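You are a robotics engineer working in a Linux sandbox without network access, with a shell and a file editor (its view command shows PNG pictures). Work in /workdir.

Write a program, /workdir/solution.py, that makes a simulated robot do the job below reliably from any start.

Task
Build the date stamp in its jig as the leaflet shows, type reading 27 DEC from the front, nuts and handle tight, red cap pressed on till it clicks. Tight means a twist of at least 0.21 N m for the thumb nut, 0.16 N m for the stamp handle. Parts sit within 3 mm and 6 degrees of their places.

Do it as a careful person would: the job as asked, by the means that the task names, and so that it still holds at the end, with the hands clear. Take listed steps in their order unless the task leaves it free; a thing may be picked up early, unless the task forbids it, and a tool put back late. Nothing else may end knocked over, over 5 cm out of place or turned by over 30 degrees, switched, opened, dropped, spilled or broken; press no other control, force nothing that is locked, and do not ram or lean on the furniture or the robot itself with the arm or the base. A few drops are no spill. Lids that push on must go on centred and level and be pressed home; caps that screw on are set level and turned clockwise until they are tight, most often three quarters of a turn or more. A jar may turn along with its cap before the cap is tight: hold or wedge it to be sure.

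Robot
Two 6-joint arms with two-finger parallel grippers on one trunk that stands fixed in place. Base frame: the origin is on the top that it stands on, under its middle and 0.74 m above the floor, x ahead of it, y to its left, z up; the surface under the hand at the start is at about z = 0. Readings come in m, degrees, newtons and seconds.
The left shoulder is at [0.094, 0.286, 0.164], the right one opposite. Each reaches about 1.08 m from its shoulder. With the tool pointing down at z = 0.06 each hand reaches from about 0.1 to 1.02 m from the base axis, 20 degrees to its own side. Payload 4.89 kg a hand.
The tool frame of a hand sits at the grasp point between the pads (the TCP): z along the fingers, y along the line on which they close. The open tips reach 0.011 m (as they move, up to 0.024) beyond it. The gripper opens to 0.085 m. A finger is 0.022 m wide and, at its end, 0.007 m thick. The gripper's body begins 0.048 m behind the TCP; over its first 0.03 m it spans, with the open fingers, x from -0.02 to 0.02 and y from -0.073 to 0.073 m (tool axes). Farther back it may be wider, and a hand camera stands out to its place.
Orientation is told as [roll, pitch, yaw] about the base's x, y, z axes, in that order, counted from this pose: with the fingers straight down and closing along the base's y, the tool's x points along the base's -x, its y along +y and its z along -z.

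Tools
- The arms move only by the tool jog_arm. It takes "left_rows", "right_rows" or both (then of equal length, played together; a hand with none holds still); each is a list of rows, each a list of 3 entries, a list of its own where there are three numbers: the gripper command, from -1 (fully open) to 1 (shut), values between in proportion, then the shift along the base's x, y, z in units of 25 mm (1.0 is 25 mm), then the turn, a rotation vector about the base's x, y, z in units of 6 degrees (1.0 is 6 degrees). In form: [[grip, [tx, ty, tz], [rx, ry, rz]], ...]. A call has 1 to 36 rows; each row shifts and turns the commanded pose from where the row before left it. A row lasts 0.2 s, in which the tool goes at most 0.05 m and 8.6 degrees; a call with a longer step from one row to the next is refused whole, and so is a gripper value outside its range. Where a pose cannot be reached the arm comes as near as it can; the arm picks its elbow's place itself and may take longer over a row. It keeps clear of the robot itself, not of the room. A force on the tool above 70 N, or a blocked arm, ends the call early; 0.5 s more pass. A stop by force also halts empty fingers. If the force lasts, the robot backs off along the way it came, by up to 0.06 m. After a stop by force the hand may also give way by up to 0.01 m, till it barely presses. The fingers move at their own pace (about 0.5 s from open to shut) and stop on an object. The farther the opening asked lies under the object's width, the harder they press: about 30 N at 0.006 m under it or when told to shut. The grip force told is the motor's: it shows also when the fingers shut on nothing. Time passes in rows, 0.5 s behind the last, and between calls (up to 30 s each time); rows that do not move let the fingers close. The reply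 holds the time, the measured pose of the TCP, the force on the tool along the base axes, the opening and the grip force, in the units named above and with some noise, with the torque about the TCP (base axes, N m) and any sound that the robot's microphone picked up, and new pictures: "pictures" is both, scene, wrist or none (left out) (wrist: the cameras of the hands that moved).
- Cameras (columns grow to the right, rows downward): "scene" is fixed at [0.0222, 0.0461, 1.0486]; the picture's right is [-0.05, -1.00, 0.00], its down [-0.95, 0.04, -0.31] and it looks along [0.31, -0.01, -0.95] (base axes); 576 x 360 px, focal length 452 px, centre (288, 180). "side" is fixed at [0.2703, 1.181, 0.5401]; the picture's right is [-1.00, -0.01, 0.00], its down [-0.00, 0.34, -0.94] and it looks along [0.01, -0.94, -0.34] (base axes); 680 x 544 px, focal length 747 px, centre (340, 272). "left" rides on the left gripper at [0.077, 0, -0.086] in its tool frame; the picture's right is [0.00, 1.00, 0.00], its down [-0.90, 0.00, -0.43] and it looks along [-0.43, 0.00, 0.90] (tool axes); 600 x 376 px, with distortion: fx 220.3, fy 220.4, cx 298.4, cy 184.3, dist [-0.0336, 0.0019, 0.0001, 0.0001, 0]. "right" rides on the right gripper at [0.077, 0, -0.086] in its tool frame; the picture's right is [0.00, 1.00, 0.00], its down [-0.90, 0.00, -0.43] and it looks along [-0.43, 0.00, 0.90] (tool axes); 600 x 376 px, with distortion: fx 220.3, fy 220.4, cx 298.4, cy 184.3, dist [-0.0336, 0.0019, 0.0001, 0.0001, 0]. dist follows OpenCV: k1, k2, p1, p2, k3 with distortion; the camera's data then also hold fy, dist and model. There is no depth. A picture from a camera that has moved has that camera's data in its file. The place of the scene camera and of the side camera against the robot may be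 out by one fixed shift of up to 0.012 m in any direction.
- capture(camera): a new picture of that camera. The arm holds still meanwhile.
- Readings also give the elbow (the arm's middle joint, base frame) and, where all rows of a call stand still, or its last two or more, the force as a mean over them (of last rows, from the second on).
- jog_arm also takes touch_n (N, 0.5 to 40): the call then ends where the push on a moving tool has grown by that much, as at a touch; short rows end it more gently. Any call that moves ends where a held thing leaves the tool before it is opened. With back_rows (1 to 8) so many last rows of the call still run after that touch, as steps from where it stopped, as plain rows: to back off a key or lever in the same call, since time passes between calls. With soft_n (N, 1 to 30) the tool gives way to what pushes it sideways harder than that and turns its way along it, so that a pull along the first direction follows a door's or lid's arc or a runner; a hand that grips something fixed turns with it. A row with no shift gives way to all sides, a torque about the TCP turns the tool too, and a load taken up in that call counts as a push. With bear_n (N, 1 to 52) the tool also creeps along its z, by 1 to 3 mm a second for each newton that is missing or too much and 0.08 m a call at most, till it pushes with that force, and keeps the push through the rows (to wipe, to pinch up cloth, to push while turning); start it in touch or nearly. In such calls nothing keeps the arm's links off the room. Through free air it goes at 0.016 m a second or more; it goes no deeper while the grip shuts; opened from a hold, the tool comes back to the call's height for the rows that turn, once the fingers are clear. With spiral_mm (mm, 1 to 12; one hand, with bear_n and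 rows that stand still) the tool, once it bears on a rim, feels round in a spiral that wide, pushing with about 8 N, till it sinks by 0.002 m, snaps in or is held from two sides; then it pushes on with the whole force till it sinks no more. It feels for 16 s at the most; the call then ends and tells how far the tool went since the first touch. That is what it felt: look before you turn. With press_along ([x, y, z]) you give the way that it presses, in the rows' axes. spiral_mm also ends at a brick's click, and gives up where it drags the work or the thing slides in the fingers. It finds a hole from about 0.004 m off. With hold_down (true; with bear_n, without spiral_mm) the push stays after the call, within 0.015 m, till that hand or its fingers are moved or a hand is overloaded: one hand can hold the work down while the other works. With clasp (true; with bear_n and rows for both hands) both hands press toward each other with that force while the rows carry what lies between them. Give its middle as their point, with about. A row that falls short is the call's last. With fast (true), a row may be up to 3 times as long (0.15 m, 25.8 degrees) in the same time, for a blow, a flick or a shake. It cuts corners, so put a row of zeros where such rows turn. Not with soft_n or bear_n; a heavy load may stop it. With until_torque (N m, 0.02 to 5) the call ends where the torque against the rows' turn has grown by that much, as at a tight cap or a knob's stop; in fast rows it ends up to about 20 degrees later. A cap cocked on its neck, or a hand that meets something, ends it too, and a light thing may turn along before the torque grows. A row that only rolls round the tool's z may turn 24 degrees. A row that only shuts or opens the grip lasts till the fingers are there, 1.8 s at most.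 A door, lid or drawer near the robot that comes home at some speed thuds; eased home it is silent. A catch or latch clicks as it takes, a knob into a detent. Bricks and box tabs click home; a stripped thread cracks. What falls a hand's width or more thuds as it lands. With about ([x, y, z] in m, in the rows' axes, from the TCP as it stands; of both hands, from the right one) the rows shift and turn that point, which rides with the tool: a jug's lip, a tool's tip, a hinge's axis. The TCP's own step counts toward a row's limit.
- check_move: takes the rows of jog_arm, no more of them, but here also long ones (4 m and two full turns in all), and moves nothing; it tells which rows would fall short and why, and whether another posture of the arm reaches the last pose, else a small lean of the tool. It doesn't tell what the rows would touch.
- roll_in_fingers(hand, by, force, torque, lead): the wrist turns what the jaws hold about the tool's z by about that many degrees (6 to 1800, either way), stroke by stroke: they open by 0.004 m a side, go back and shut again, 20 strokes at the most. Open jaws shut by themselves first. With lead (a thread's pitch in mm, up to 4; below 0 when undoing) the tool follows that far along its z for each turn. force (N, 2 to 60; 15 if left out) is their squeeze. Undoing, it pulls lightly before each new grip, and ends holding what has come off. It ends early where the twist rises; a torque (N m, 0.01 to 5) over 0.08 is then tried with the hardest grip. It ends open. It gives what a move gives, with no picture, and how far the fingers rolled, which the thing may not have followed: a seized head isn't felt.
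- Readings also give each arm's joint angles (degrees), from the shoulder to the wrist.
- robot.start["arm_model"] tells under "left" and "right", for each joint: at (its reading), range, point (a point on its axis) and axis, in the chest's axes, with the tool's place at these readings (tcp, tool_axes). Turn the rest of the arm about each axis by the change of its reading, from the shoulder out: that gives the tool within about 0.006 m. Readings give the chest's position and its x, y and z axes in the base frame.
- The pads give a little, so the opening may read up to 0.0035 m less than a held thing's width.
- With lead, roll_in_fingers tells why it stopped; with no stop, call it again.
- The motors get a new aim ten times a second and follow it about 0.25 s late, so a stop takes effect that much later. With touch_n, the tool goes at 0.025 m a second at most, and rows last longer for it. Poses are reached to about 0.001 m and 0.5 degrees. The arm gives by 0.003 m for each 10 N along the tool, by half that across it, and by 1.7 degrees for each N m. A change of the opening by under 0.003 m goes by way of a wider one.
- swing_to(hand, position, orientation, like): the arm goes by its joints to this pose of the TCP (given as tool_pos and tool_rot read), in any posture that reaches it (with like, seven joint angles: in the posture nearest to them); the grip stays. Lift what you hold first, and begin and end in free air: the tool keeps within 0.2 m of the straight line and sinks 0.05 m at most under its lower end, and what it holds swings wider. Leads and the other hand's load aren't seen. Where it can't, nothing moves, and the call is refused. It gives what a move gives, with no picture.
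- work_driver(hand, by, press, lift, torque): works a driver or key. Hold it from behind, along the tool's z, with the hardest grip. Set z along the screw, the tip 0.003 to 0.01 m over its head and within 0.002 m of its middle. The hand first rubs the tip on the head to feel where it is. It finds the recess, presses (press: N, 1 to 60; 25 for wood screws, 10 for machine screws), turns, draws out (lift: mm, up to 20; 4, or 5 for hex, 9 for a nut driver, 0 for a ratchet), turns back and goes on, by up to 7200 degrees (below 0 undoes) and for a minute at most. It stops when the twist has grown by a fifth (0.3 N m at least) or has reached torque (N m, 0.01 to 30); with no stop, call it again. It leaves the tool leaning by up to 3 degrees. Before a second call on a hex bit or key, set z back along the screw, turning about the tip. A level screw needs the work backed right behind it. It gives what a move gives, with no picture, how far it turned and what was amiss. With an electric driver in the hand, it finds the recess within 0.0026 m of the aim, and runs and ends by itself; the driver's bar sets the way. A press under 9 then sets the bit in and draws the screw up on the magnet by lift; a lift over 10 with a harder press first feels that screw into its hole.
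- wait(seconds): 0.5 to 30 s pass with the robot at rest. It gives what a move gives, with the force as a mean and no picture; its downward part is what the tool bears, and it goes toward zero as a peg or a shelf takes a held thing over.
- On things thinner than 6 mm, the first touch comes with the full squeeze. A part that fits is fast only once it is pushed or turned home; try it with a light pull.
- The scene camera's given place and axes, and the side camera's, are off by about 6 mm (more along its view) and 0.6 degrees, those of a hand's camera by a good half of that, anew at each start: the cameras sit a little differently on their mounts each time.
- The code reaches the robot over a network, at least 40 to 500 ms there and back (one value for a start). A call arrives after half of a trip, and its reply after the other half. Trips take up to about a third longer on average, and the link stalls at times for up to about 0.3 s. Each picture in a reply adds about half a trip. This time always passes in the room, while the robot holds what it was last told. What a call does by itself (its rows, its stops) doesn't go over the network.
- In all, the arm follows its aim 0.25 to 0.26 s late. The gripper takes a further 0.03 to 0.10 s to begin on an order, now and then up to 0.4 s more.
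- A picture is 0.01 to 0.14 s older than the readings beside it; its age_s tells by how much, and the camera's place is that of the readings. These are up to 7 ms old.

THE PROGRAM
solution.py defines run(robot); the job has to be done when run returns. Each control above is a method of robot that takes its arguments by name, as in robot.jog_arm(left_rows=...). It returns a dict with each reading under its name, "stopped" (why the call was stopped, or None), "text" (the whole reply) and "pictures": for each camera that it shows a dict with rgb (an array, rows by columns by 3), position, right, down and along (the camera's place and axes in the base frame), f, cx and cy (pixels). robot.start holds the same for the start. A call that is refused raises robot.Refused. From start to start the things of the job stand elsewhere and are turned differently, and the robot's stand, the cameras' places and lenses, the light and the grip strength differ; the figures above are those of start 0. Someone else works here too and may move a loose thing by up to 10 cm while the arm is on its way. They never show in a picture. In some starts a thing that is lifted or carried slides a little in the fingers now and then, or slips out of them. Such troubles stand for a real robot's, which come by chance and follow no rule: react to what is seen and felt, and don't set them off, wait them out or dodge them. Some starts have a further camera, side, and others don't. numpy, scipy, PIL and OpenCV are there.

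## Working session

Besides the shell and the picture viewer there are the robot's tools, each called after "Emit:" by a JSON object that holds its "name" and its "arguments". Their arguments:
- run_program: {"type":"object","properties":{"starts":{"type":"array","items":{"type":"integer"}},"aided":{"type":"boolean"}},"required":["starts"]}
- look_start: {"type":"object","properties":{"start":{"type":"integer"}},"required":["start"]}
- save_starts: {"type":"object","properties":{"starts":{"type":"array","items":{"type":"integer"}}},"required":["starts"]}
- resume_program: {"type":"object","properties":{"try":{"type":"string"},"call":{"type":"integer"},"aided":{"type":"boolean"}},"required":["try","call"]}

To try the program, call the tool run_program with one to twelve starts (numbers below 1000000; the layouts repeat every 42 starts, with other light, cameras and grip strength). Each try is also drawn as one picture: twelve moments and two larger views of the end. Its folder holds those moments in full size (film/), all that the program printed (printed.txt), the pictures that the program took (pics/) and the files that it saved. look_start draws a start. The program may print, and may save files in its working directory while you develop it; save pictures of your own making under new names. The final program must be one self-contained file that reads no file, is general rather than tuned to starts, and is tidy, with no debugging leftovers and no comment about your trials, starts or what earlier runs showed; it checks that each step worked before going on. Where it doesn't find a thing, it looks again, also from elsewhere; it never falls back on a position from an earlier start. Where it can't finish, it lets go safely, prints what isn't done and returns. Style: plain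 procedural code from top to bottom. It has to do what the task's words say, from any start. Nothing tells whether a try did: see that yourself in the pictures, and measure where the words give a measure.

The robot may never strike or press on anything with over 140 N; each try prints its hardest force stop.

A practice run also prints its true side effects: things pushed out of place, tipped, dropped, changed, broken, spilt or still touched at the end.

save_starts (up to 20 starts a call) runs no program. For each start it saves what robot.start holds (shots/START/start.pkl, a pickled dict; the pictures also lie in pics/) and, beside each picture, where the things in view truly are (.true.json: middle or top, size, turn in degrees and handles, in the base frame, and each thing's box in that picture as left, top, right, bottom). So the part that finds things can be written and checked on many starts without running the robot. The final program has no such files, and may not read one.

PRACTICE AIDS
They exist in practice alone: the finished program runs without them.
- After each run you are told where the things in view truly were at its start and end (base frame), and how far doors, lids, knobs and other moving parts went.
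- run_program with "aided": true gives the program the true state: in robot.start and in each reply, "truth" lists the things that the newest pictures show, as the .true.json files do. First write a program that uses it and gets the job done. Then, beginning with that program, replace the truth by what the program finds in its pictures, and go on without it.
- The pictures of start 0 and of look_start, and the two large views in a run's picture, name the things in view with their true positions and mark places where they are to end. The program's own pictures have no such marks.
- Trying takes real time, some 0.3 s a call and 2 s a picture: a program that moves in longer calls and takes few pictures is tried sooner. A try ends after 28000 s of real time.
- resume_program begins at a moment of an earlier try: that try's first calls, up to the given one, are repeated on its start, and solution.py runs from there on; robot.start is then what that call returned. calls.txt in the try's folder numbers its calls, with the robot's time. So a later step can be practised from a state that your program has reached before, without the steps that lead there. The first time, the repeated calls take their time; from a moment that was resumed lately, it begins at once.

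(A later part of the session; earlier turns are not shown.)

```bash
cd /workdir; cat src/p30*.py src/p40*.py
```

```text
# ---------------------------------------------------------------------------
# The arms: what they reach, what they would touch, and how they are moved.
# ---------------------------------------------------------------------------

SIDES = {"left": 1, "right": -1}
DOWN = np.diag([-1.0, 1.0, -1.0, 1.0])    # the tool with its fingers straight down
IDLE_WIDTH = 46.0
FREE_AIR = 12.0                           # the room kept round hand and load on the way


class Stuck(Exception):
    """The job cannot go on."""


class Lost(Exception):
    """A part is not where it was, or has left the fingers."""


def tool_at(place, yaw=0.0, pitch=0.0):
    return pose(place, UP * yaw) @ pose(turn=(0, pitch, 0)) @ DOWN


def parking(hand):
    return tool_at((390, 400 * SIDES[hand], 330))


def tool(job, hand):
    """The measured pose of a hand's tool."""
    turn = Rotation.from_euler("xyz", job["reading"][hand + "_tool_rot"], degrees=True)
    return pose(1000 * np.array(job["reading"][hand + "_tool_pos"]), turn.as_rotvec(degrees=True)) @ DOWN


def jaw_width(job, hand):
    return 1000 * job["reading"][hand + "_gripper_width"]


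def tip_reach(width):
    """How far the finger tips stand beyond the tool's origin."""
    return np.sqrt(57 ** 2 - (width / 2 - 6.4) ** 2) - 32.9


def finger_boxes(width):
    """Boxes round pads, knuckles and palm in the tool frame, each as two opposite corners."""
    half, tip = width / 2, tip_reach(width)
    boxes = [((-20, -38, -100), (20, 38, -48))]
    for side in (-1, 1):
        boxes += [((-11, side * half, tip - 10), (11, side * (half + 8.5), tip)),
                  ((-11, side * half, tip - 42), (11, side * (half + 13), tip - 10)),
                  ((-15, side * half, tip - 56), (15, side * (half + 31), tip - 42)),
                  ((-19, side * 10, -92), (19, side * max(half + 31, 62), tip - 56))]
    return [np.sort(corners, 0) for corners in boxes]


def skin(low, high, step):
    """Points all over the faces of a box."""
    ticks = [np.linspace(a, b, int(np.ceil((b - a) / step)) + 1) for a, b in zip(low, high)]
    points = np.stack(np.meshgrid(*ticks), -1).reshape(-1, 3)
    return points[((points == low) | (points == high)).any(1)]


@lru_cache
def hand_cloud(width):
    """Points all over the hand in the tool frame, and the extra room that each needs."""
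    clouds = [(skin(low, high, 5.6), 0.0) if high[0] < 12 else (skin(low, high, 14), 4.0)
              for low, high in finger_boxes(width)]
    clouds += [(ring(38, z, 12), 8.0) for z in range(-100, -243, -20)]
    clouds += [(skin((-57, -20, -120), (-30, 20, -83), 20), 8.0), (skin((62, -20, -118), (100, 20, -75), 20), 8.0)]
    return np.vstack([points for points, _ in clouds]), np.concatenate([[extra] * len(p) for p, extra in clouds])


def wrist(job, hand, place, z):
    """The wrist's centre, the heading of the arm's plane and the last axis but one."""
    centre = place - 242 * z
    x, y, _ = centre - job["shoulder"][hand]
    pan = np.degrees(np.arctan2(y, x) + SIDES[hand] * np.arcsin(134 / max(np.hypot(x, y), 134)))
    return centre, pan, unit(np.cross(z, heading(pan + 90)))


def posture(job, hand, T):
    """Where the links are with the tool at T, how far the elbow is bent and the wrist is rolled."""
    shoulder = job["shoulder"][hand]
    centre, pan, axis = wrist(job, hand, T[:3, 3], T[:3, 2])
    ahead, inward = heading(pan), heading(pan - 90 * SIDES[hand])
    bend_point = centre - 100 * axis
    forearm_end = bend_point - 134 * inward
    span = np.linalg.norm(forearm_end - shoulder)
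    rise = np.arctan2(forearm_end[2] - shoulder[2], (forearm_end - shoulder) @ ahead)
    rise += np.arccos(np.clip((span ** 2 + 425 ** 2 - 392 ** 2) / (2 * 425 * span), -1, 1))
    elbow = shoulder + 425 * (np.cos(rise) * ahead + np.sin(rise) * UP)
    return {"pan": pan, "offset": np.hypot(*(centre - shoulder)[:2]),
            "bend": np.degrees(np.arccos(np.clip((span ** 2 - 425 ** 2 - 392 ** 2) / (2 * 425 * 392), -1, 1))),
            "roll": np.degrees(np.arctan2(np.cross(axis, T[:3, 0]) @ T[:3, 2], -axis @ T[:3, 0])),
            "chain": np.array([shoulder * (1, 1, 0), shoulder, shoulder + 138 * inward, elbow + 138 * inward,
                               elbow, forearm_end, bend_point, centre])}


def distance_to_link(points, a, b):
    share = np.clip((points - a) @ (b - a) / ((b - a) @ (b - a)), 0, 1)
    return np.linalg.norm(points - a - share[:, None] * (b - a), axis=1).min()


def in_reach(job, hand, T):
    """Whether the arm can hold the tool at T without meeting the robot or the wall."""
    arm = posture(job, hand, T)
    chain = arm["chain"]
    if arm["offset"] < 145 or abs(arm["pan"]) > 150 or not 15 < arm["bend"] < 156 or abs(arm["roll"]) > 168:
        return False
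    points = carry(T, hand_cloud(IDLE_WIDTH)[0][::5])
    if min(points[:, 1].min() - 20, chain[2:, 1].min() - 80) < job["table"]["right"]:
        return False
    if max(points[:, 0].max() + 20, chain[:, 0].max() + 75) > job["table"]["back"] or chain[:, 2].max() > 630:
        return False
    mast = (np.zeros(3), 1000 * UP)
    other_base = (chain[0] * (1, -1, 1), chain[1] * (1, -1, 1))
    return (distance_to_link(chain[4:], *mast) > 115 and distance_to_link(points, *mast) > 80
            and distance_to_link(points, *other_base) > 110
            and all(distance_to_link(points, chain[k], chain[k + 1]) > least
                    for k, least in ((0, 102), (1, 92), (2, 92), (4, 55))))


def room(job, hand, poses, width, things, load=None):
    """The least room round hand, arm and load at any of the poses; below zero where out of reach."""
    if not all(in_reach(job, hand, T) for T in poses):
        return -np.inf
    cloud, extra = hand_cloud(round(width))
    if load is not None:
        cloud, extra = np.vstack([cloud, load]), np.concatenate([extra, np.zeros(len(load))])
    least = np.inf
    for T in poses:
        chain = posture(job, hand, T)["chain"]
        links = np.linspace(chain[4:-1], chain[5:], 5).reshape(-1, 3)
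        points = np.vstack([carry(T, cloud), links]) + 2 * UP
        least = min(least, (gaps(things, points) - np.concatenate([extra, np.full(len(links), 62)])).min())
    return least


def line(A, B, step=40.0):
    """Poses on the straight way from A to B."""
    shift, turn = B[:3, 3] - A[:3, 3], turn_between(A, B)
    count = int(max(1, np.ceil(np.linalg.norm(shift) / step), np.ceil(np.linalg.norm(turn) / 8)))
    return [pose(A[:3, 3] + shift * s, turn * s) @ shifted(A, -A[:3, 3]) for s in np.arange(1, count + 1) / count]


def sweep(job, hand, A, B):
    """Poses from A to B on which the wrist rolls evenly, and so keeps within its range."""
    rolls = [posture(job, hand, T)["roll"] for T in (A, B)]
    for count in range(len(line(A, B)), 90):
        poses = []
        for s in np.arange(1, count + 1) / count:
            place, z = (1 - s) * A[:3, 3] + s * B[:3, 3], unit((1 - s) * A[:3, 2] + s * B[:3, 2])
            ahead = carry(pose(turn=-z * ((1 - s) * rolls[0] + s * rolls[1])), wrist(job, hand, place, z)[2])
            poses.append(pose_from_axes(place, np.cross(ahead, z), z))
        if all(np.linalg.norm(turn_between(P, Q)) < 8.4 for P, Q in zip([A] + poses, poses)):
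            return poses
    return line(A, B)


def rows_for(job, hand, poses):
    grip = float(np.clip(1 - job["width"][hand] / 42.5, -1, 1))
    return [[grip, ((B[:3, 3] - A[:3, 3]) / 25).tolist(), (turn_between(A, B) / 6).tolist()]
            for A, B in zip([tool(job, hand)] + poses, poses)]


def follow_load(job, hand):
    """Keeps track of what a hand holds."""
    item = job["held"][hand]
    if item is not None:
        item["pose"] = tool(job, hand) @ item["in_hand"]
        if jaw_width(job, hand) < item["width"] - 6:
            job["held"][hand] = None
            raise Lost(f"the {item['kind']} slipped out of the fingers")


def move(job, hand, poses, **options):
    """Leads the tool through the poses. Tells whether it got to the last."""
    rows = rows_for(job, hand, poses)
    for first in range(0, len(rows), 36):
        job["reading"] = job["robot"].jog_arm(**{hand + "_rows": rows[first:first + 36]}, **options)
        job["heard"] += str(job["reading"].get("heard"))
        follow_load(job, hand)
        if job["reading"]["stopped"] or "out of reach" in job["reading"]["text"]:
            return False
    return True


def move_to(job, hand, goal, step=20.0, **options):
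    return move(job, hand, line(tool(job, hand), goal, step), **options)


def move_by(job, hand, shift, step=20.0, **options):
    return move_to(job, hand, shifted(tool(job, hand), shift), step, **options)


def set_jaws(job, hand, width):
    job["width"][hand] = width
    move(job, hand, [tool(job, hand)])


def backed(T, by):
    """The tool drawn back along its fingers."""
    return T @ pose((0, 0, -by))


def settle(job, hand, goal, within):
    """Comes at the goal from behind, again and again, till the tool lands on it."""
    for _ in range(7):
        here = tool(job, hand)
        miss = carry(inverse(goal), here[:3, 3])
        if np.hypot(*miss[:2]) < within and abs(miss[2]) < 2 and np.linalg.norm(turn_between(here, goal)) < within + 0.2:
            return
        move(job, hand, line(here, backed(goal, 6)) + [backed(goal, 3), goal])


def lifted(T, height):
    return shifted(T, UP * max(0.0, height - T[2, 3]))


def detours(job, hand, start, goal):
    """Lists of corners that may lead to the goal, the plainest first."""
    if np.linalg.norm(goal[:2, 3] - start[:2, 3]) < 150:
        yield [goal]
    for height in (115, 150, 200, 260, 320):
        yield [lifted(start, height), lifted(goal, height), goal]
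    chance = job["chance"]
    for _ in range(120):
        ends = []
        for T in (start, goal):
            outward = unit((T[:3, 3] - job["shoulder"][hand]) * (1, 1, 0)) + (0.5, 0, 0)
            ends.append(shifted(T, UP * chance.uniform(10, 160) + outward * chance.uniform(0, 70)))
        place = (ends[0][:3, 3] + ends[1][:3, 3]) / 2 + chance.uniform((0, -80, 0), (160, 80, 120))
        via = lifted(tool_at(place, chance.uniform(-90, 90)), 130)
        yield [ends[0], via, ends[1], goal] if chance.random() < 0.6 else [ends[0], ends[1], goal]


def allowed(job, hand, poses):
    """Asks the robot whether it can follow the poses."""
    some = poses[::-1][::-(-len(poses) // 36)][::-1]
    try:
        return "fall short" not in job["robot"].check_move(**{hand + "_rows": rows_for(job, hand, some)})["text"]
    except job["robot"].Refused:
        return False


def route_to(job, hand, goal, beyond=()):
    """Poses that lead through free air to the goal, from where the arm can go on beyond; or None."""
    start, held = tool(job, hand), job["held"][hand]
    things = others(job, held)
    load = None if held is None else carry(held["in_hand"], held["shape"]["points"][::3])
    width = jaw_width(job, hand)
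    at_start, at_goal = (room(job, hand, [T], width, things, load) for T in (start, goal))
    if at_goal < FREE_AIR / 2:
        return None
    refusals = 0
    for corners in detours(job, hand, start, goal):
        route = []
        for A, B in zip([start] + corners, corners):
            if np.allclose(A, B):
                continue
            leg = sweep(job, hand, A, B)
            needed = min(FREE_AIR, at_goal - 1 if B is goal else np.inf, at_start - 1 if not route else np.inf)
            between = [P for Q, R in zip([A] + leg, leg) for P in line(Q, R, 20)]
            if room(job, hand, between, width, things, load) < needed:
                break
            route += leg + [B]
        else:
            if allowed(job, hand, route + [goal] + list(beyond)):
                return route or [goal]
            refusals += 1
            if refusals == 4:
                break
    return None


def travel(job, hand, goal, beyond=()):
    """Takes a hand to the goal, with the other one out of its way. Tells whether it got there."""
    for idle in SIDES:
        if idle != hand and np.linalg.norm(tool(job, idle)[:3, 3] - parking(idle)[:3, 3]) > 15:
            park(job, idle)
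    route = route_to(job, hand, goal, beyond)
    return route is not None and move(job, hand, route)


def park(job, hand):
    for _ in range(3):
        route = route_to(job, hand, parking(hand))
        if route is not None and move(job, hand, route):
            return
        move_by(job, hand, 30 * UP)
    raise Stuck(f"the {hand} arm finds no way back")


def clear_the_view(job):
    """Draws both hands back and up from where they start, and on to their parking places."""
    drawn_back = {hand: shifted(lifted(tool(job, hand), 305), (-35, 0, 5)) for hand in SIDES}
    for goals, width in ((drawn_back, 85.0), ({hand: parking(hand) for hand in SIDES}, IDLE_WIDTH)):
        job["width"] = dict.fromkeys(SIDES, width)
        ways = {hand: line(tool(job, hand), goals[hand]) for hand in SIDES}
        count = max(len(way) for way in ways.values())
        job["reading"] = job["robot"].jog_arm(**{
            hand + "_rows": rows_for(job, hand, way + way[-1:] * (count - len(way))) for hand, way in ways.items()})


def new_job(robot):
    job = {"robot": robot, "reading": robot.start, "things": [], "held": dict.fromkeys(SIDES),
           "table": {"left": np.inf, "right": -np.inf, "back": np.inf},
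           "mount": {hand: np.eye(4) for hand in SIDES}, "grey": {}, "barred": [], "heard": "",
           "chance": np.random.default_rng(0)}
    job["shoulder"] = {hand: 1000 * np.add(robot.start["chest position"], robot.start["arm_model"][hand]["point"][0])
                       for hand in SIDES}
    return job


# ---------------------------------------------------------------------------
# Pictures from the hands' cameras.
# ---------------------------------------------------------------------------

def view_of(job, hand, picture):
    """A picture with its camera's data, and the mask of what the fingers leave free."""
    view = {"hand": hand, "rgb": picture["rgb"], "mount": job["mount"],
            "told": pose_from_axes(1000 * np.array(picture["position"]), picture["down"], picture["along"]),
            "focal": np.array([picture["f"], picture["fy"]]), "centre": np.array([picture["cx"], picture["cy"]]),
            "warp": picture["dist"][:2], "tool": tool(job, hand), "width": jaw_width(job, hand)}
    return dict(view, free=free_of(view, finger_boxes(view["width"])))


def free_of(view, boxes):
    """The mask of what some boxes of the hand leave free."""
    covered = np.zeros(view["rgb"].shape[:2], np.uint8)
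    for low, high in boxes:
        points = carry(view["tool"], skin(low, high, 12))
        ahead = carry(inverse(camera(view)), points)
        spots = project(view, points[np.linalg.norm(ahead[:, :2], axis=1) < 2.4 * ahead[:, 2]])
        cv2.fillConvexPoly(covered, cv2.convexHull(np.round(spots).astype(np.int32)), 1)
    covered[[0, -1]] = covered[:, [0, -1]] = 1
    return cv2.dilate(covered, np.ones((7, 7), np.uint8)) == 0


def take_view(job, hand):
    view = view_of(job, hand, job["robot"].capture(camera=hand)["pictures"][hand])
    return balance(job, view) if job["grey"] else view


def camera(view):
    return view["told"] @ view["mount"][view["hand"]]


def project(view, points):
    """Where points fall in a picture; those far off to the side or behind fall outside it."""
    C = camera(view)
    local = (np.asarray(points) - C[:3, 3]) @ C[:3, :3]
    rays = local[..., :2] / np.maximum(local[..., 2:], 1e-3)
    square = np.minimum((rays ** 2).sum(-1, keepdims=True), 4.0)
    return np.clip(rays * (1 + view["warp"][0] * square + view["warp"][1] * square ** 2), -9, 9) * view["focal"] \
        + view["centre"]


def sample(image, spots):
    """The picture's values at any array of spots; zero outside."""
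    flat = np.asarray(spots, np.float32).reshape(-1, 2)
    padded = np.zeros((-(-len(flat) // 512) * 512 or 512, 2), np.float32)
    padded[:len(flat)] = flat
    values = cv2.remap(image, padded.reshape(-1, 512, 2), None, cv2.INTER_LINEAR)
    return values.reshape(len(padded), -1)[:len(flat)].reshape(np.shape(spots)[:-1] + image.shape[2:])


def in_view(view, spots):
    return sample(view["free"].view(np.uint8), spots) > 0


# Colours as log(red / green) and log(green / blue) against the table's, and how far each may stray.
COLOURS = {"table": (0.0, 0.0, 0.03, 0.03), "steel": (0.035, -0.04, 0.026, 0.032), "paper": (0.068, 0.03, 0.036, 0.036),
           "cream": (0.12, 0.16, 0.075, 0.085), "wood": (0.31, 0.36, 0.08, 0.12), "brass": (0.31, 1.0, 0.15, 0.42),
           "brown": (0.44, 0.35, 0.085, 0.16), "red": (1.1, 0.1, 0.45, 0.25), "blue": (-0.27, -0.28, 0.13, 0.11),
           "green": (-0.6, 0.27, 0.28, 0.16)}
COLOUR_OF = {"block": "cream", "plate": "steel", "nut": "brass", "handle": "brown", "cap": "red", "jig": "blue",
             "frame": "steel", "case": "wood", "board": "wood", "leaflet": "paper"}


def tints(rgb):
    logs = np.log(rgb + 2.0)
    return logs[..., :2] - logs[..., 1:]


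def commonest_colour(pixels, near):
    """The colour of those pixels whose tint gathers round the given one."""
    for spread in (0.06, 0.03):
        alike = pixels[np.abs(tints(pixels) - tints(near)).max(1) < spread]
        if len(alike) > len(pixels) / 10:
            near = np.median(alike, 0)
    return near


def table_pixels(view):
    """What a view shows of the table right in front of the robot."""
    ground = np.stack(np.meshgrid(np.arange(100, 450, 10), np.arange(-480, 481, 10), [0]), -1).reshape(-1, 3)
    spots = project(view, ground)
    return sample(cv2.GaussianBlur(view["rgb"].astype(np.float32), (0, 0), 1), spots[in_view(view, spots)])


def find_grey(job, views):
    """The table's colour as each camera shows it."""
    for hand in SIDES:
        pixels = np.vstack([table_pixels(view) for view in views if view["hand"] == hand])
        job["grey"][hand] = commonest_colour(pixels, np.median(pixels, 0))


def balance(job, view):
    """Adds the picture's colours as they compare with the table's."""
    soft = cv2.GaussianBlur(view["rgb"].astype(np.float32), (0, 0), 0.7)
    grey = commonest_colour(table_pixels(view), job["grey"][view["hand"]])
    view["tint"] = tints(soft) - tints(grey)
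    red, green, blue = np.moveaxis(soft * (100 / job["grey"][view["hand"]]), 2, 0)
    view["tone"] = np.dstack([(red + green + blue) / 3, 1.5 * (red - green), 1.5 * (green - blue)])
    return view


def likeness(tint, colour):
    """From 0 to 1, how well tints agree with a colour."""
    a, b, stray_a, stray_b = COLOURS[colour]
    return 1 / (1 + (((tint[..., 0] - a) / stray_a) ** 2 + ((tint[..., 1] - b) / stray_b) ** 2) ** 2)


def table_grid(job, z, step):
    """Points over the table at the height z: rows along x, columns along y."""
    table = job["table"]
    x = np.arange(40, min(table["back"], 900), step)
    y = np.arange(max(table["right"], -900), min(table["left"], 900), step)
    return np.stack(np.meshgrid(x, y, [z], indexing="ij"), -1)[:, :, 0].astype(np.float32)


def votes(views, points, colours, blur=1.0):
    """For each colour, the share of the views that show it at the points."""
    sums, count = np.zeros(points.shape[:-1] + (len(colours),), np.float32), np.full(points.shape[:-1], 0.3)
    for view in views:
        spots = project(view, points)
        seen = in_view(view, spots)
        count += seen
        for k, colour in enumerate(colours):
            sums[..., k] += seen * sample(cv2.GaussianBlur(likeness(view["tint"], colour), (0, 0), blur), spots)
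    return np.moveaxis(sums / count[..., None], -1, 0)
```

```bash
cd /workdir; cat src/p50*.py src/p55*.py src/p57*.py
```

```text
# ---------------------------------------------------------------------------
# Fitting a shape's edges to pictures.
# ---------------------------------------------------------------------------

def in_the_way(view, things, place, radius):
    """Those things that may hide something of that radius at a place."""
    eye = camera(view)[:3, 3]
    return [item for item in things if item["shape"]["pieces"]
            and distance_to_link(middle_of(item)[None], eye, place) < item["shape"]["radius"] + radius]


def seen_edges(view, form, T, screens):
    """A shape's edge points that a view shows: their places, their spots in the picture, the way across
    each edge there (outward, on the outline), their lengths in pixels, and which are on the outline."""
    eye = camera(view)[:3, 3]
    local_eye = carry(inverse(T), eye)
    rays = unit(local_eye - form["points"])
    facing1, facing2 = (rays * form["face1"]).sum(1), (rays * form["face2"]).sum(1)
    outline = np.minimum(facing1, facing2) < 0.08
    index = np.flatnonzero((np.maximum(facing1, facing2) > 0.08) & (outline | ~form["smooth"]))
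    index = index[~hidden(form["pieces"], form["points"][index], local_eye)]
    for item in screens:
        into = inverse(item["pose"])
        points = carry(into @ T, form["points"][index])
        index = index[~hidden(item["shape"]["pieces"], points, carry(into, eye), 1.2)]
    offsets = np.stack([0 * form["along"], form["along"] / 2, (form["face1"] + form["face2"]) / 2])[:, index]
    places = carry(T, form["points"][index] + offsets)
    spots, further, outer = project(view, places)
    across = unit(further - spots)[:, ::-1] * (1, -1)
    across *= np.where((across * (outer - spots)).sum(1, keepdims=True) < 0, -1, 1)
    keep = in_view(view, spots)
    length = 2 * np.linalg.norm(further - spots, axis=1) * form["share"][index]
    return places[0][keep], spots[keep], across[keep], length[keep], outline[index][keep]


def tone_and_colour(view, colour):
    if view.get("colour") != colour:
        view["colour"], view["layers"] = colour, np.dstack([view["tone"], likeness(view["tint"], colour)])
    return view["layers"]


def support(view, colour, spots, across, outline, span):
    """From 0 to about 1, how well the picture bears out an edge at each spot."""
    outer, inner = (sample(tone_and_colour(view, colour), spots + side * span * across) for side in (1, -1))
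    contrast = np.sqrt(((outer[..., :3] - inner[..., :3]) ** 2).sum(-1))
    contrast /= contrast + 12
    return np.where(outline, 0.7 * contrast + 0.45 * inner[..., 3] - 0.2 * outer[..., 3], 1.3 * contrast - 0.25)


def judge(views, item, things):
    """The evidence for a thing at its pose, the mean support that its edges find, and their length."""
    total = length = 0.0
    for view in views:
        screens = in_the_way(view, things, middle_of(item), item["shape"]["radius"])
        _, spots, across, lengths, outline = seen_edges(view, item["shape"], item["pose"], screens)
        if outline.any():
            lengths = lengths * (outline | (cKDTree(spots[outline]).query(spots)[0] > 2.5))
        total += lengths @ support(view, COLOUR_OF[item["kind"]], spots, across, outline, 1.3)
        length += lengths.sum()
    return {"evidence": total - 0.4 * length, "support": total / (length + 5), "length": length}


def edge_misses(view, item, things, reach):
    """Looks across each seen edge for the real one. Gives the edge's places, how far off the real one is
    (pixels), how that changes as the place moves, and how sure it is."""
    screens = in_the_way(view, things, middle_of(item), item["shape"]["radius"])
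    places, spots, across, lengths, outline = seen_edges(view, item["shape"], item["pose"], screens)
    steps = np.arange(-reach - 1, reach + 1.01, 0.25)
    profile = sample(tone_and_colour(view, COLOUR_OF[item["kind"]]), spots[:, None] + across[:, None] * steps[:, None])
    change = profile[:, 6:] - profile[:, :-6]
    strength, steps = np.linalg.norm(change[..., :3], axis=2), steps[3:-3]
    peak = (strength[:, 1:-1] >= strength[:, :-2]) & (strength[:, 1:-1] > strength[:, 2:])
    coloured_within = (profile[:, :-6, 3] + 0.6) * np.where(change[..., 3] > 0.25, 0.5, 1)
    merit = peak * np.sqrt(strength[:, 1:-1]) * np.exp(-(steps[1:-1] / reach) ** 2)
    merit *= np.where(outline[:, None], coloured_within[:, 1:-1], 1)
    best, row = merit.argmax(1) + 1, np.arange(len(spots))
    before, at, after = (strength[row, best + k] for k in (-1, 0, 1))
    misses = steps[best] + 0.25 * np.clip((before - after) / (2 * (before - 2 * at + after) - 1e-6), -1, 1)
    slopes = ((project(view, places + 0.1 * np.eye(3)[:, None]) - spots) * across).sum(2).T / 0.1
    weights = np.clip((at - 3) / 15, 0, 1) * (merit.max(1) > 0) * np.sqrt(lengths)
    return places, misses, slopes, weights


def levers(places, slopes, centre):
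    """How the misses change with a shift (mm) and a turn (degrees) about a centre."""
    return np.hstack([slopes, np.radians(np.cross(places - centre, slopes))])


def robust_step(J, misses, weights, reach, stiffness, pull):
    """The least-squares step that heeds stray edges little; springs of some stiffness pull toward a guess."""
    step = np.zeros(J.shape[1])
    for _ in range(6):
        w = weights / (1 + ((misses - J @ step) / (0.3 * reach)) ** 2)
        step = np.linalg.solve(J.T @ (J * w[:, None]) + stiffness, J.T @ (w * misses) + stiffness @ pull)
    return step


def nudged(T, step, centre):
    return pose(centre + step[:3], step[3:]) @ shifted(T, -centre)


LOOSE = np.diag([0.01, 0.01, 0.01, 0.004, 0.004, 0.004])
LEVEL = np.diag([0.01, 0.01, 0.01, 1e6, 1e6, 0.004])
STANDING = np.diag([0.01, 0.01, 1e6, 1e6, 1e6, 0.004])
FIRM = np.diag([8.0, 8.0, 1e6, 1e6, 1e6, 8.0])


def refine(views, item, things, stiffness=LOOSE, reaches=(4, 3, 2, 1.5, 1.5)):
    """The thing, moved to where its edges meet those in the pictures."""
    guess, item = item, dict(item)
    for reach in reaches:
        found = [edge_misses(view, item, things, reach) for view in views]
        places, misses, slopes, weights = (np.concatenate(column) for column in zip(*found))
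        centre = middle_of(item)
        pull = np.concatenate([middle_of(guess) - centre, turn_between(item["pose"], guess["pose"])])
        step = robust_step(levers(places, slopes, centre), misses, weights, reach, stiffness, pull)
        item["pose"] = nudged(item["pose"], step, centre)
    return dict(item, **judge(views, item, things))


def scan(views, kind, things, place, turns, spans, count=2):
    """The most promising poses for a thing with its middle near a place, turned in one of the given ways."""
    form = SHAPES[kind]
    shifts = np.stack(np.meshgrid(*[np.linspace(-s, s, 2 * int(np.ceil(s / 2.6)) + 1) for s in spans]), -1).reshape(-1, 3)
    looks = [(view, project(view, place + shifts) - project(view, place),
              in_the_way(view, things, place, form["radius"]),
              np.clip(1.6 * view["focal"][0] / np.linalg.norm(camera(view)[:3, 3] - place), 1.3, 2.5)) for view in views]
    found = []
    for turn in turns:
        T = shifted(turn, place - carry(turn, form["middle"]))
        sunk = np.maximum(0, -2 - shifts[:, 2] - carry(T, form["corners"])[:, 2].min())
        evidence = -10 * len(views) * sunk
        for view, slides, screens, span in looks:
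            _, spots, across, lengths, outline = (a[::2] for a in seen_edges(view, form, T, screens))
            evidence += (support(view, COLOUR_OF[kind], spots + slides[:, None], across, outline, span) - 0.4) @ lengths
        found.append((evidence.max(), shifted(T, shifts[evidence.argmax()])))
    return [thing(kind, T) for _, T in sorted(found, key=lambda pair: -pair[0])[:count]]


def calibrate(job, views):
    """Finds how the cameras sit on the hands, together with the places of what stands still on the table."""
    standing = [item for item in job["things"] if item["kind"] in ("jig", "frame", "case", "board")]
    hands = list(SIDES)
    mount_spring = np.diag([0.06, 0.06, 0.06, 6.0, 6.0, 6.0])
    stiffness = block_diag(*[mount_spring] * len(hands), *[STANDING] * len(standing))
    for reach in (7, 5, 4, 3, 2, 1.5, 1.5):
        rows, all_misses, all_weights = [], [], []
        for view in views:
            C, first = camera(view), 6 * hands.index(view["hand"])
            for k, item in enumerate(standing, len(hands)):
                places, misses, slopes, weights = edge_misses(view, item, others(job, item), reach)
                J = np.zeros((len(misses), len(stiffness)))
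                J[:, 6 * k:6 * k + 6] = levers(places, slopes, middle_of(item))
                J[:, first:first + 6] = -levers(places, slopes, C[:3, 3]) @ block_diag(C[:3, :3], C[:3, :3])
                rows.append(J)
                all_misses.append(misses)
                all_weights.append(weights)
        pull = np.zeros((len(stiffness) // 6, 6))
        pull[:len(hands)] = [[*-job["mount"][hand][:3, 3], *turn_between(job["mount"][hand], np.eye(4))] for hand in hands]
        steps = robust_step(np.vstack(rows), np.concatenate(all_misses), np.concatenate(all_weights), reach,
                            stiffness, pull.ravel()).reshape(-1, 6)
        for hand, step in zip(hands, steps):
            job["mount"][hand] = job["mount"][hand] @ pose(step[:3], step[3:])
        for item, step in zip(standing, steps[len(hands):]):
            item["pose"] = nudged(item["pose"], step, middle_of(item))
    return np.median(np.abs(np.concatenate(all_misses)))


# ---------------------------------------------------------------------------
# Reading the sign on a type block.
# ---------------------------------------------------------------------------

# The signs as strokes of a pen, in mm from the middle of the block's top.
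SIGNS = {
    "1": [[(-4.3, 4.3), (0.1, 6.8), (0.1, -6.5)], [(-4.5, -6.6), (4.6, -6.6)]],
    "2": [[(-4, 4), (-2.6, 6.1), (0, 6.8), (2.6, 6), (3.6, 3.6), (2.4, 1), (-2, -3), (-4, -6.5), (4.4, -6.5)]],
    "5": [[(3.8, 6.5), (-3.2, 6.5), (-3.8, 0.6), (0.6, 1.6), (3.2, 0.4), (4.2, -2.4), (3.2, -5.4), (0, -6.7),
           (-2.8, -6), (-4.2, -4.4)]],
    "7": [[(-4.3, 6.4), (4.2, 6.4), (1.2, 1.4), (-0.6, -2.6), (-1.4, -6.6)]],
    "C": [[(5.4, 3.8), (3.4, 6), (0, 6.7), (-3.2, 5.8), (-5.4, 3), (-5.8, 0), (-5.4, -3), (-3.2, -5.8), (0, -6.7),
           (3.4, -6), (5.6, -3.6)]],
    "D": [[(-5.2, -6.5), (-5.2, 6.5), (0.6, 6.5), (3.8, 5), (5.6, 2), (5.6, -2), (3.8, -5), (0.6, -6.5), (-5.2, -6.5)]],
    "E": [[(5.4, 6.5), (-4.8, 6.5), (-4.8, -6.5), (5.6, -6.5)], [(-4.8, 0.1), (4.6, 0.1)]],
    "N": [[(-5.2, -6.6), (-5.2, 6.6), (5.2, -6.6), (5.2, 6.6)]],
}
# The faces that bear the sign: the sign's middle, its right and its up, and its size.
SIGN_FACES = [((0, 0, 40), (1, 0, 0), (0, 1, 0), 1.0), ((0, -12, 29.9), (1, 0, 0), (0, 0, 1), 0.97),
              ((0, 12, 29.5), (-1, 0, 0), (0, 0, 1), 0.57)]


@lru_cache
def drawn_sign(sign, size, blur):
    """The sign, dark on light, on 16 x 17 mm at two pixels a mm."""
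    canvas = np.full((240, 240), 255, np.uint8)
    strokes = [np.round(119.5 + 10 * size * np.array(stroke) * (1, -1)).astype(np.int32) for stroke in SIGNS[sign]]
    cv2.polylines(canvas, strokes, False, 0, int(24 * size))
    soft = cv2.GaussianBlur(canvas.astype(np.float32), (0, 0), 10 * blur)
    return cv2.resize(soft, (48, 48), interpolation=cv2.INTER_AREA)[7:41, 8:40]


def sign_matches(views, T, things):
    """How well each sign matches what the pictures show on a block at the pose T."""
    across, up = np.meshgrid(np.arange(-8.75, 8.8, 0.5), np.arange(9.25, -9.3, -0.5))
    matches, total = np.zeros(len(SIGNS)), 0.0
    for view in views:
        eye = camera(view)[:3, 3]
        for middle, right, top, size in SIGN_FACES:
            points = carry(T, middle + across[..., None] * right + up[..., None] * top)
            corners, centre = points[::9, ::7].reshape(-1, 3), carry(T, middle)
            facing = unit(eye - centre) @ T[:3, :3] @ np.cross(right, top)
            if facing < 0.25 or not in_view(view, project(view, corners)).all():
                continue
            if any(hidden(item["shape"]["pieces"], carry(inverse(item["pose"]), corners),
                          carry(inverse(item["pose"]), eye), 1.2).mean() > 0.15
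                   for item in in_the_way(view, things, centre, 12)):
                continue
            grain = np.linalg.norm(eye - centre) / view["focal"][0] / np.sqrt(facing)
            face = sample(view["tone"], project(view, points))[..., 0].copy()
            weight = (size / grain) ** 2
            total += weight
            matches += [weight * cv2.matchTemplate(face, drawn_sign(sign, size, round(4 * grain) / 5 + 0.1),
                                                   cv2.TM_CCOEFF_NORMED).max() for sign in SIGNS]
    return matches / (total + 0.1)


def read_sign(views, item, things):
    """The block with its sign, and with its front toward its -y. A clear sign adds to the evidence for it."""
    poses = [item["pose"] @ pose(turn=UP * spin) for spin in (0, 90, 180, 270)]
    matches = np.array([sign_matches(views, T, things) for T in poses])
    way, which = np.unravel_index(matches.argmax(), matches.shape)
    item = dict(item, pose=poses[way])
    if way % 2:
        item = refine(views, item, things, LEVEL, (3, 2, 1.5))
    best, second = np.sort(matches.ravel())[:-3:-1]
    bonus = 0.3 * (best - 0.8)
    return dict(item, sign=list(SIGNS)[which], match=best, lead=best - second, matches=dict(zip(SIGNS, matches.max(0))),
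                support=item["support"] + bonus, evidence=item["evidence"] + bonus * item["length"])


# ---------------------------------------------------------------------------
# How a part lies.
# ---------------------------------------------------------------------------

def tipped(tilts, spins=(0,)):
    """Turns that spin a thing about its own axis and tip it over by each tilt, toward so many headings."""
    return [pose(turn=UP * yaw) @ pose(turn=(tilt, 0, 0)) @ pose(turn=UP * spin)
            for tilt, count in tilts for yaw in np.arange(count) * 360 / count for spin in spins]


# The ways in which each part may lie, the likelier ones first.
WAYS_TO_LIE = {
    "block": [tipped([(0, 1)], range(0, 180, 12)),
              tipped([(90, 24)], (0, 90)) + tipped([(180, 1)], range(0, 180, 15)),
              tipped([(25, 6), (50, 10), (70, 12), (115, 12), (150, 6)], (0, 45, 90, 135))],
    "nut": [tipped([(0, 1), (20, 6), (48, 10), (180, 1)]), tipped([(70, 12), (92, 12), (125, 10), (160, 6)])],
    "cap": [tipped([(0, 1), (22, 6), (50, 10), (180, 1)]), tipped([(90, 16), (130, 10), (158, 6)])],
    "handle": [tipped([(0, 1), (12, 8)]), tipped([(30, 12), (55, 20), (82, 30), (98, 30), (125, 20), (180, 1)])],
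}
GOOD_SUPPORT = {"block": 0.62, "plate": 0.6, "nut": 0.62, "handle": 0.52, "cap": 0.62}
LEAST_SUPPORT = 0.46


def above_flat_ground(item, things):
    """How high a part is over its ground; None where the ground is uneven and might prop it up."""
    corners = carry(item["pose"], item["shape"]["corners"])
    rim = corners + 2 * unit((corners - middle_of(item)) * (1, 1, 0))
    rim[:, 2] = corners[:, 2].min() + 6
    heights = gaps(things, rim) - 6
    return heights.mean() if np.ptp(heights) < 1.5 and abs(heights.mean()) < 4.5 else None


def aligned(T, axis, onto, centre):
    """The pose, turned about a centre by the least that brings an axis onto another."""
    return nudged(T, np.concatenate([np.zeros(3), unit(np.cross(axis, onto)) * angle(axis, onto)]), centre)


def levelled(views, item, things):
    """The part set square to the table, if it must be so or if the pictures allow it as well as its tilt."""
    axes = item["pose"][:3, :3].T if item["kind"] == "block" else item["pose"][:3, 2:3].T
    axis = max(np.vstack([axes, -axes]), key=lambda a: a[2])
    if angle(axis, UP) > {"plate": 3, "nut": 30, "handle": 30}.get(item["kind"], 60):
        return item
    level = refine(views, dict(item, pose=aligned(item["pose"], axis, UP, middle_of(item))), things, LEVEL, (4, 3, 2, 1.5))
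    height = above_flat_ground(level, things)
    if height is not None:
        return refine(views, dict(level, pose=shifted(level["pose"], -height * UP)), things, STANDING, (2, 1.5))
    return level if level["evidence"] > 0.9 * item["evidence"] else item


def fitted(views, guess, things):
    """The part as the pictures show it, starting from a guess. A fit that floats or is sunk counts for less."""
    item = levelled(views, refine(views, guess, things), things)
    aloft = gaps(things, carry(item["pose"], item["shape"]["points"])).min()
    if aloft > 3 or (aloft < -3.5 and item["kind"] in ("nut", "cap")):
        item.update(support=item["support"] - 0.08, evidence=item["evidence"] - 0.08 * item["length"])
    return read_sign(views, item, things) if item["kind"] == "block" else item


def locate(views, kind, things, places, ways, spans):
    """The best fit for a part near some places. Less likely ones are tried while the fit is not good enough."""
    fits = []
    for turns in ways:
        for place in places:
            fits += [fitted(views, guess, things) for guess in scan(views, kind, things, place, turns, spans)]
            best = max(fits, key=lambda item: item["evidence"])
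            if best["support"] > GOOD_SUPPORT[kind]:
                return best
            if best["support"] < LEAST_SUPPORT - 0.05:
                break
    return best
```

```bash
cd /workdir; cat src/p60*.py src/p70*.py
```

```text
# ---------------------------------------------------------------------------
# Finding everything on the table.
# ---------------------------------------------------------------------------

def best_oblong(image, step, wide, deep, yaws):
    """Where a map best shows an oblong with nothing round it: the match, the cell and the yaw."""
    half = int((np.hypot(wide, deep) / 2 + 16) / step)
    cells = np.stack(np.meshgrid(*[np.arange(-half, half + 1) * step] * 2, indexing="ij"), -1)
    best = (-np.inf, None, None)
    for yaw in yaws:
        outside = np.maximum(np.abs(cells @ heading(yaw)[:2]) - wide / 2, np.abs(cells @ heading(yaw + 90)[:2]) - deep / 2)
        inner, border = np.clip(0.5 - outside / step, 0, 1) * (outside > -22), (outside > step / 2) & (outside < 14)
        match = cv2.filter2D(image, -1, (inner / inner.sum() - 0.8 * border / border.sum()).astype(np.float32))
        if match.max() > best[0]:
            best = (match.max(), np.unravel_index(match.argmax(), match.shape), yaw)
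    return best


def find_table(job, views):
    """The table's side edges; the right one runs along a wall."""
    grid = table_grid(job, 0, 4)
    grid = grid[(grid[:, 0, 0] > 90) & (grid[:, 0, 0] < 400)]
    share = np.percentile(votes(views, grid, ["table"])[0], 85, axis=0) > 0.5
    runs = ndimage.label(ndimage.binary_closing(share, np.ones(15)))[0]
    span = grid[0, runs == np.bincount(runs[runs > 0]).argmax(), 1]
    job["table"].update(right=float(span.min()), left=float(span.max()))


def find_fixture(job, views, kind, wide, deep, height):
    grid = table_grid(job, height, 3)
    image = votes(views, grid, [COLOUR_OF[kind]] + ["cream"] * (kind == "case")).sum(0).astype(np.float32)
    image *= gaps(job["things"], grid.reshape(-1, 3) * (1, 1, 0) + 5 * UP).reshape(image.shape) > 4
    if kind == "leaflet":
        image = cv2.morphologyEx(image, cv2.MORPH_CLOSE, np.ones((5, 5)))
        image *= 1 - np.roll(image, int(deep / 3), 0)
    match, cell, yaw = best_oblong(image, 3, wide, deep, np.arange(-135, -44, 2.0))
    T = pose(grid[cell] * (1, 1, 0), UP * yaw)
    if kind == "leaflet":
        T = T @ pose((0, (193 - deep) / 2, 0))
    return [refine(views, thing(kind, T), [], STANDING, (3, 2, 1.5))] if match > 0.25 else []


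def find_shirt(job, views):
    """The cloth, as the cloud of the points that all views show green."""
    grid = np.stack([table_grid(job, z, 8) for z in range(4, 165, 10)])
    blobs = ndimage.label(votes(views, grid, ["green"], 1.5)[0] > 0.72)[0]
    if not blobs.any():
        return []
    cloud = grid[blobs == np.bincount(blobs[blobs > 0]).argmax()]
    middle = cloud.mean(0)
    return [thing("shirt", np.eye(4), {"pieces": [], "cloud": cKDTree(cloud), "middle": middle,
                                       "radius": np.linalg.norm(cloud - middle, axis=1).max()})]


def find_surroundings(job, views):
    """The table, the jig with its frame, and what else is not a part. The stamp is kept as far as it is built."""
    job["things"] = [item for item in job["things"] if item["fitted"]]
    if not job["things"]:
        find_table(job, views)
        for jig in find_fixture(job, views, "jig", 240, 84, 28):
            job["things"] = [dict(thing(kind, jig["pose"]), fitted=True) for kind in ("jig", "frame")]
    for kind, wide, deep, height in (("board", 230, 120, 8), ("case", 160, 110, 26), ("leaflet", 420, 18, 0)):
        job["things"] += find_fixture(job, views, kind, wide, deep, height)
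    for leaflet in all_of(job, "leaflet"):
        job["table"]["back"] = carry(leaflet["pose"], leaflet["shape"]["corners"])[:, 0].max() + 10
    job["things"] += find_shirt(job, views)


def best_views(views, place, count=6):
    """The views that show a place from nearest and most from above."""
    showing = [view for view in views if in_view(view, project(view, place + ring(12, 0, 4))).all()]
    rays = [camera(view)[:3, 3] - place for view in showing]
    return [showing[k] for k in np.argsort([np.linalg.norm(ray) / max(unit(ray)[2], 0.1) ** 2 for ray in rays])[:count]]


def open_ground(job, grid):
    """Which points are clear of the wall, the robot's feet and the leaflet, whose pictures show the parts too."""
    clear = (np.hypot(grid[..., 0], grid[..., 1]) > 60) & (grid[..., 1] > job["table"]["right"] + 12)
    for shoulder in job["shoulder"].values():
        clear &= np.linalg.norm(grid[..., :2] - shoulder[:2], axis=-1) > 80
    for leaflet in all_of(job, "leaflet"):
        clear &= distance_to(leaflet["shape"], leaflet["pose"], grid.reshape(-1, 3)).reshape(clear.shape) > 8
    return clear


def colour_peaks(job, views, kind, heights, near=None):
    """Places where the views agree on a part's colour, the clearest first."""
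    grid = np.stack([table_grid(job, z, 4) for z in heights])
    if near is not None:
        grid = grid[:, np.abs(grid[0, :, 0, 0] - near[0]) < 130][:, :, np.abs(grid[0, 0, :, 1] - near[1]) < 130]
    vote = ndimage.gaussian_filter(votes(views, grid, [COLOUR_OF[kind]])[0], (0.6, 1.5, 1.5), mode="nearest")
    peaks = (vote == ndimage.maximum_filter(vote, (len(heights), 7, 7))) & (vote > 0.2)
    places = grid[peaks][np.argsort(-vote[peaks])].astype(float)
    return places[open_ground(job, places)]


def edge_map(views, grid):
    """The edges that the views agree on at the points of a grid, as the squares of their slopes along x and y."""
    total, count = np.zeros(grid.shape, np.float32), np.ones(grid.shape[:2] + (1,), np.float32)
    for view in views:
        spots = project(view, grid)
        seen = cv2.erode(in_view(view, spots).view(np.uint8), np.ones((3, 3), np.uint8))[..., None]
        dx, dy = np.gradient(sample(view["tone"], spots)[..., 0])
        total += seen * np.dstack([dx * dx, 2 * dx * dy, dy * dy]) / (dx * dx + dy * dy + 16)[..., None]
        count += seen
    return total / count


def best_strip(job, views, height):
    """The place and yaw of the clearest strip of steel, of the plate's size, at a height."""
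    grid = table_grid(job, height, 3)
    edges, steel = edge_map(views, grid), votes(views, grid, ["steel"])[0].astype(np.float32) * open_ground(job, grid)
    for frame in all_of(job, "frame") if height < 50 else ():
        steel *= (np.abs(carry(inverse(frame["pose"]), grid)[..., :2]) > (100, 30)).any(-1)
    cells = np.stack(np.meshgrid(*[np.arange(-105, 106, 3)] * 2, indexing="ij"), -1)
    best = (-np.inf, None, None)
    for yaw in np.arange(0, 180, 2.5):
        x, y, _ = heading(yaw)
        u, v = cells @ (x, y), cells @ (-y, x)
        lengthwise, crosswise = edges @ np.float32([y * y, -x * y, x * x]), edges @ np.float32([x * x, x * y, y * y])
        one_side, other_side, ends, inside = (cv2.filter2D(image, -1, np.float32(mask / mask.sum())) for image, mask in (
            (lengthwise, np.exp(-((v - 14) / 2.5) ** 2) * (abs(u) < 92)),
            (lengthwise, np.exp(-((v + 14) / 2.5) ** 2) * (abs(u) < 92)),
            (crosswise, np.exp(-((abs(u) - 95) / 3) ** 2) * (abs(v) < 13)), (steel, (abs(u) < 92) & (abs(v) < 12))))
        match = (np.minimum(one_side, other_side) + 0.4 * ends) * np.sqrt(np.maximum(inside, 0))
        if match.max() > best[0]:
            best = (match.max(), grid[np.unravel_index(match.argmax(), match.shape)].astype(float), yaw)
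    return best[1:]


def plate_turns(yaw):
    return [pose(turn=UP * (yaw + more)) @ pose(turn=(0, pitch, 0)) for more in (-2, 0, 2) for pitch in range(-20, 21, 4)]


def find_plate(job, views, things):
    """The best fit for the plate, at whatever height it lies."""
    fits = []
    for height in (8, 18, 30, 44, 62):
        place, yaw = best_strip(job, views, height)
        fits.append(locate(best_views(views, place) or views, "plate", things, [place + 2.5 * UP],
                           [plate_turns(yaw)], (5, 5, 7)))
        if fits[-1]["support"] > GOOD_SUPPORT["plate"]:
            break
    return max(fits, key=lambda item: item["evidence"])


def overlaps(item, things):
    """Whether a part would lie within another."""
    core = carry(item["pose"], [piece["corners"].mean(0) for piece in item["shape"]["pieces"]])
    return any(distance_to(other["shape"], other["pose"], core).min() < 1.5 for other in things
               if other["kind"] in PARTS)


HEIGHTS = {"handle": range(12, 85, 8), "cap": range(6, 50, 6), "nut": range(8, 70, 6), "block": range(10, 72, 6)}


def find_parts(job, views, kind, count, things, near=None):
    """Up to so many parts of a kind, other than those among the known things."""
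    if kind == "plate":
        return [item for item in [find_plate(job, views, things)] if item["support"] > LEAST_SUPPORT]
    found = []
    for place in colour_peaks(job, views, kind, HEIGHTS[kind], near)[:count + 10]:
        known = things + found
        showing = best_views(views, place)
        if len(showing) < 2 or gaps([item for item in known if item["kind"] in PARTS], place[None])[0] < 3:
            continue
        spans = (6, 6, 14) if kind == "handle" else (5, 5, 10) if kind == "block" else (5, 5, 5)
        ray = unit(sum(unit(camera(view)[:3, 3] - place) for view in showing))
        places = [place - UP * (spans[2] - 5) + ray * rise * spans[2] for rise in (0, -1.6, 1.6)]
        item = locate(showing, kind, known, places, WAYS_TO_LIE[kind][:2 if near is None else 3], spans)
        if item["support"] > LEAST_SUPPORT and not overlaps(item, known):
            found.append(item)
        if sum(item["support"] > GOOD_SUPPORT[kind] for item in found) == count:
            break
    return sorted(found, key=lambda item: -item["support"])[:count]


# ---------------------------------------------------------------------------
# Looking about.
# ---------------------------------------------------------------------------

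# Places and pitches of the left tool from which its camera sees the table; the right one's are their mirror images.
LOOKOUTS = [((390, 400, 330), 0), ((340, 400, 262), 25), ((340, 210, 262), 25), ((330, 20, 262), 25),
            ((370, 130, 295), 0), ((435, 260, 315), 25)]


def look_round(job):
    """Views of the whole table from both hands; after the first round, from somewhat elsewhere."""
    views, stray = [], bool(job["grey"])
    for hand, side in SIDES.items():
        for (x, y, z), pitch in LOOKOUTS:
            aside, up, yaw = stray * job["chance"].uniform((-70, 0, -25), (70, 25, 25))
            if travel(job, hand, tool_at((x, side * y + aside, z + up), yaw, pitch)):
                views.append(take_view(job, hand))
    if not job["grey"]:
        find_grey(job, views)
    return [balance(job, view) for view in views]


def stations(job, hand, place, T, offset):
    """Tool poses with a place at an offset in the tool's frame, or farther; the first are turned like T."""
    yaw = np.degrees(np.arctan2(-T[0, 1], T[1, 1]))
    outward = np.cross(unit((place - job["shoulder"][hand]) * (1, 1, 0)), UP)
    upright = [tool_at((0, 0, 0), yaw + more) for more in (0, 40, -40, 90, -90, 180)]
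    turns = [T] + upright + [pose(turn=30 * outward) @ turn for turn in upright]
    for farther in (0, 40, 90):
        for turn in turns:
            yield shifted(turn, place - carry(turn, np.add(offset, (0, 0, farther))))


def look_at(job, hand, place, T, size=20.0, asides=(65, -65)):
    """Views from several sides of something of a size at a place, with the tool turned like T if it can be."""
    views = []
    for aside in asides:
        offset = (20 + 0.25 * size, aside, 85 + 0.7 * size)
        roomy = (station for station in stations(job, hand, place, T, offset)
                 if room(job, hand, [station], jaw_width(job, hand), job["things"]) > FREE_AIR)
        if any(travel(job, hand, station) for station in islice(roomy, 3)):
            views.append(take_view(job, hand))
            T = tool(job, hand)
    return views


def nearer_hand(job, place):
    """The hand on a place's side, unless the place is too near that arm's foot."""
    hand, other = ("left", "right") if place[1] > 0 else ("right", "left")
    return hand if np.linalg.norm((place - job["shoulder"][hand])[:2]) > 190 else other


def survey(job):
    """Finds the jig and everything round it. The first time, it also learns how the cameras sit."""
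    known = bool(all_of(job, "jig"))
    for _ in range(3):
        views = look_round(job)
        find_surroundings(job, views)
        if all_of(job, "jig"):
            break
    else:
        raise Stuck("the jig is not in sight")
    if not known:
        jig = all_of(job, "jig")[0]
        for hand in reversed(SIDES):
            for yaw, aside in ((-90, 30), (0, 0), (90, -30)):
                place = carry(jig["pose"], (-45 * np.sign(yaw), 0, FRAME_TOP))
                views += look_at(job, hand, place, tool_at(place, yaw), 50, [aside])
        calibrate(job, views)
    for kind in PARTS:
        job["things"] += find_parts(job, views, kind, PARTS[kind] - len(all_of(job, kind)), job["things"])


def search_near(job, kind, place):
    """Looks from high up for parts of a kind that have got elsewhere near a place."""
    place, hand = place * (1, 1, 0), nearer_hand(job, place)
    views = look_at(job, hand, place, tool_at(place), 200, (90, 0, -90))
    job["things"] += find_parts(job, views, kind, PARTS[kind] - len(all_of(job, kind)), job["things"], place)


def sight(job, item, views):
    """Fits a part anew, in whatever way it lies, to views from close by."""
    kind, things = item["kind"], others(job, item)
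    yaw = np.degrees(np.arctan2(item["pose"][1, 0], item["pose"][0, 0]))
    ways = [plate_turns(yaw)] if kind == "plate" else WAYS_TO_LIE[kind]
    if len(views) > 1:
        fits = [fitted(views, item, things), locate(views, kind, things, [middle_of(item)], ways, (7, 7, 7))]
        best = max(fits, key=lambda fit: fit["evidence"] * (1.03 if fit is fits[0] else 1))
        if best["support"] > LEAST_SUPPORT and not overlaps(best, things):
            return item.update(best)
    raise Lost(f"the {kind} is not where it was")


def confirm(job, item, views):
    """Fits a part to the views once more, and makes sure that the newest shows it unmoved."""
    things = others(job, item)
    fit = fitted(views, item, things)
    newest = refine(views[-1:], fit, things, STANDING, (5, 3, 2, 1.5))
    if newest["support"] < LEAST_SUPPORT - 0.04 or np.linalg.norm(middle_of(newest) - middle_of(fit)) > 2.5:
        raise Lost(f"the {item['kind']} has moved")
    item.update(fit)


def check_load(job, hand, view):
    """Finds from a hand's own view how its load sits between the fingers."""
    item, T = job["held"][hand], tool(job, hand)
    views, axes = [dict(view, free=free_of(view, finger_boxes(view["width"])[:1]))], block_diag(T[:3, :3], T[:3, :3])
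    as_taken, sliding = (axes @ np.diag(springs) @ axes.T for springs in (
        (0.5, 5, 1e6, 1e6, 1e6, 1e6), (0.02, 5, 0.02, 1e6, 0.01, 1e6)))
    best = kept = refine(views, item, [], as_taken, (3, 2, 1.5))
    turns = [pose(turn=T[:3, 1] * swing) @ item["pose"] for swing in range(-40, 41, 8)]
    for guess in [item] + scan(views, item["kind"], [], middle_of(item), turns, (10, 10, 10), 3):
        off_centre = T[:3, 1] * ((middle_of(guess) - middle_of(item)) @ T[:3, 1])
        slid = refine(views, dict(item, pose=shifted(guess["pose"], -off_centre)), [], sliding, (6, 4, 3, 2, 1.5, 1.5))
        if slid["evidence"] > max(best["evidence"], kept["evidence"] + 0.025 * kept["length"]):
            best = slid
    item.update(pose=best["pose"], in_hand=inverse(T) @ best["pose"])
```

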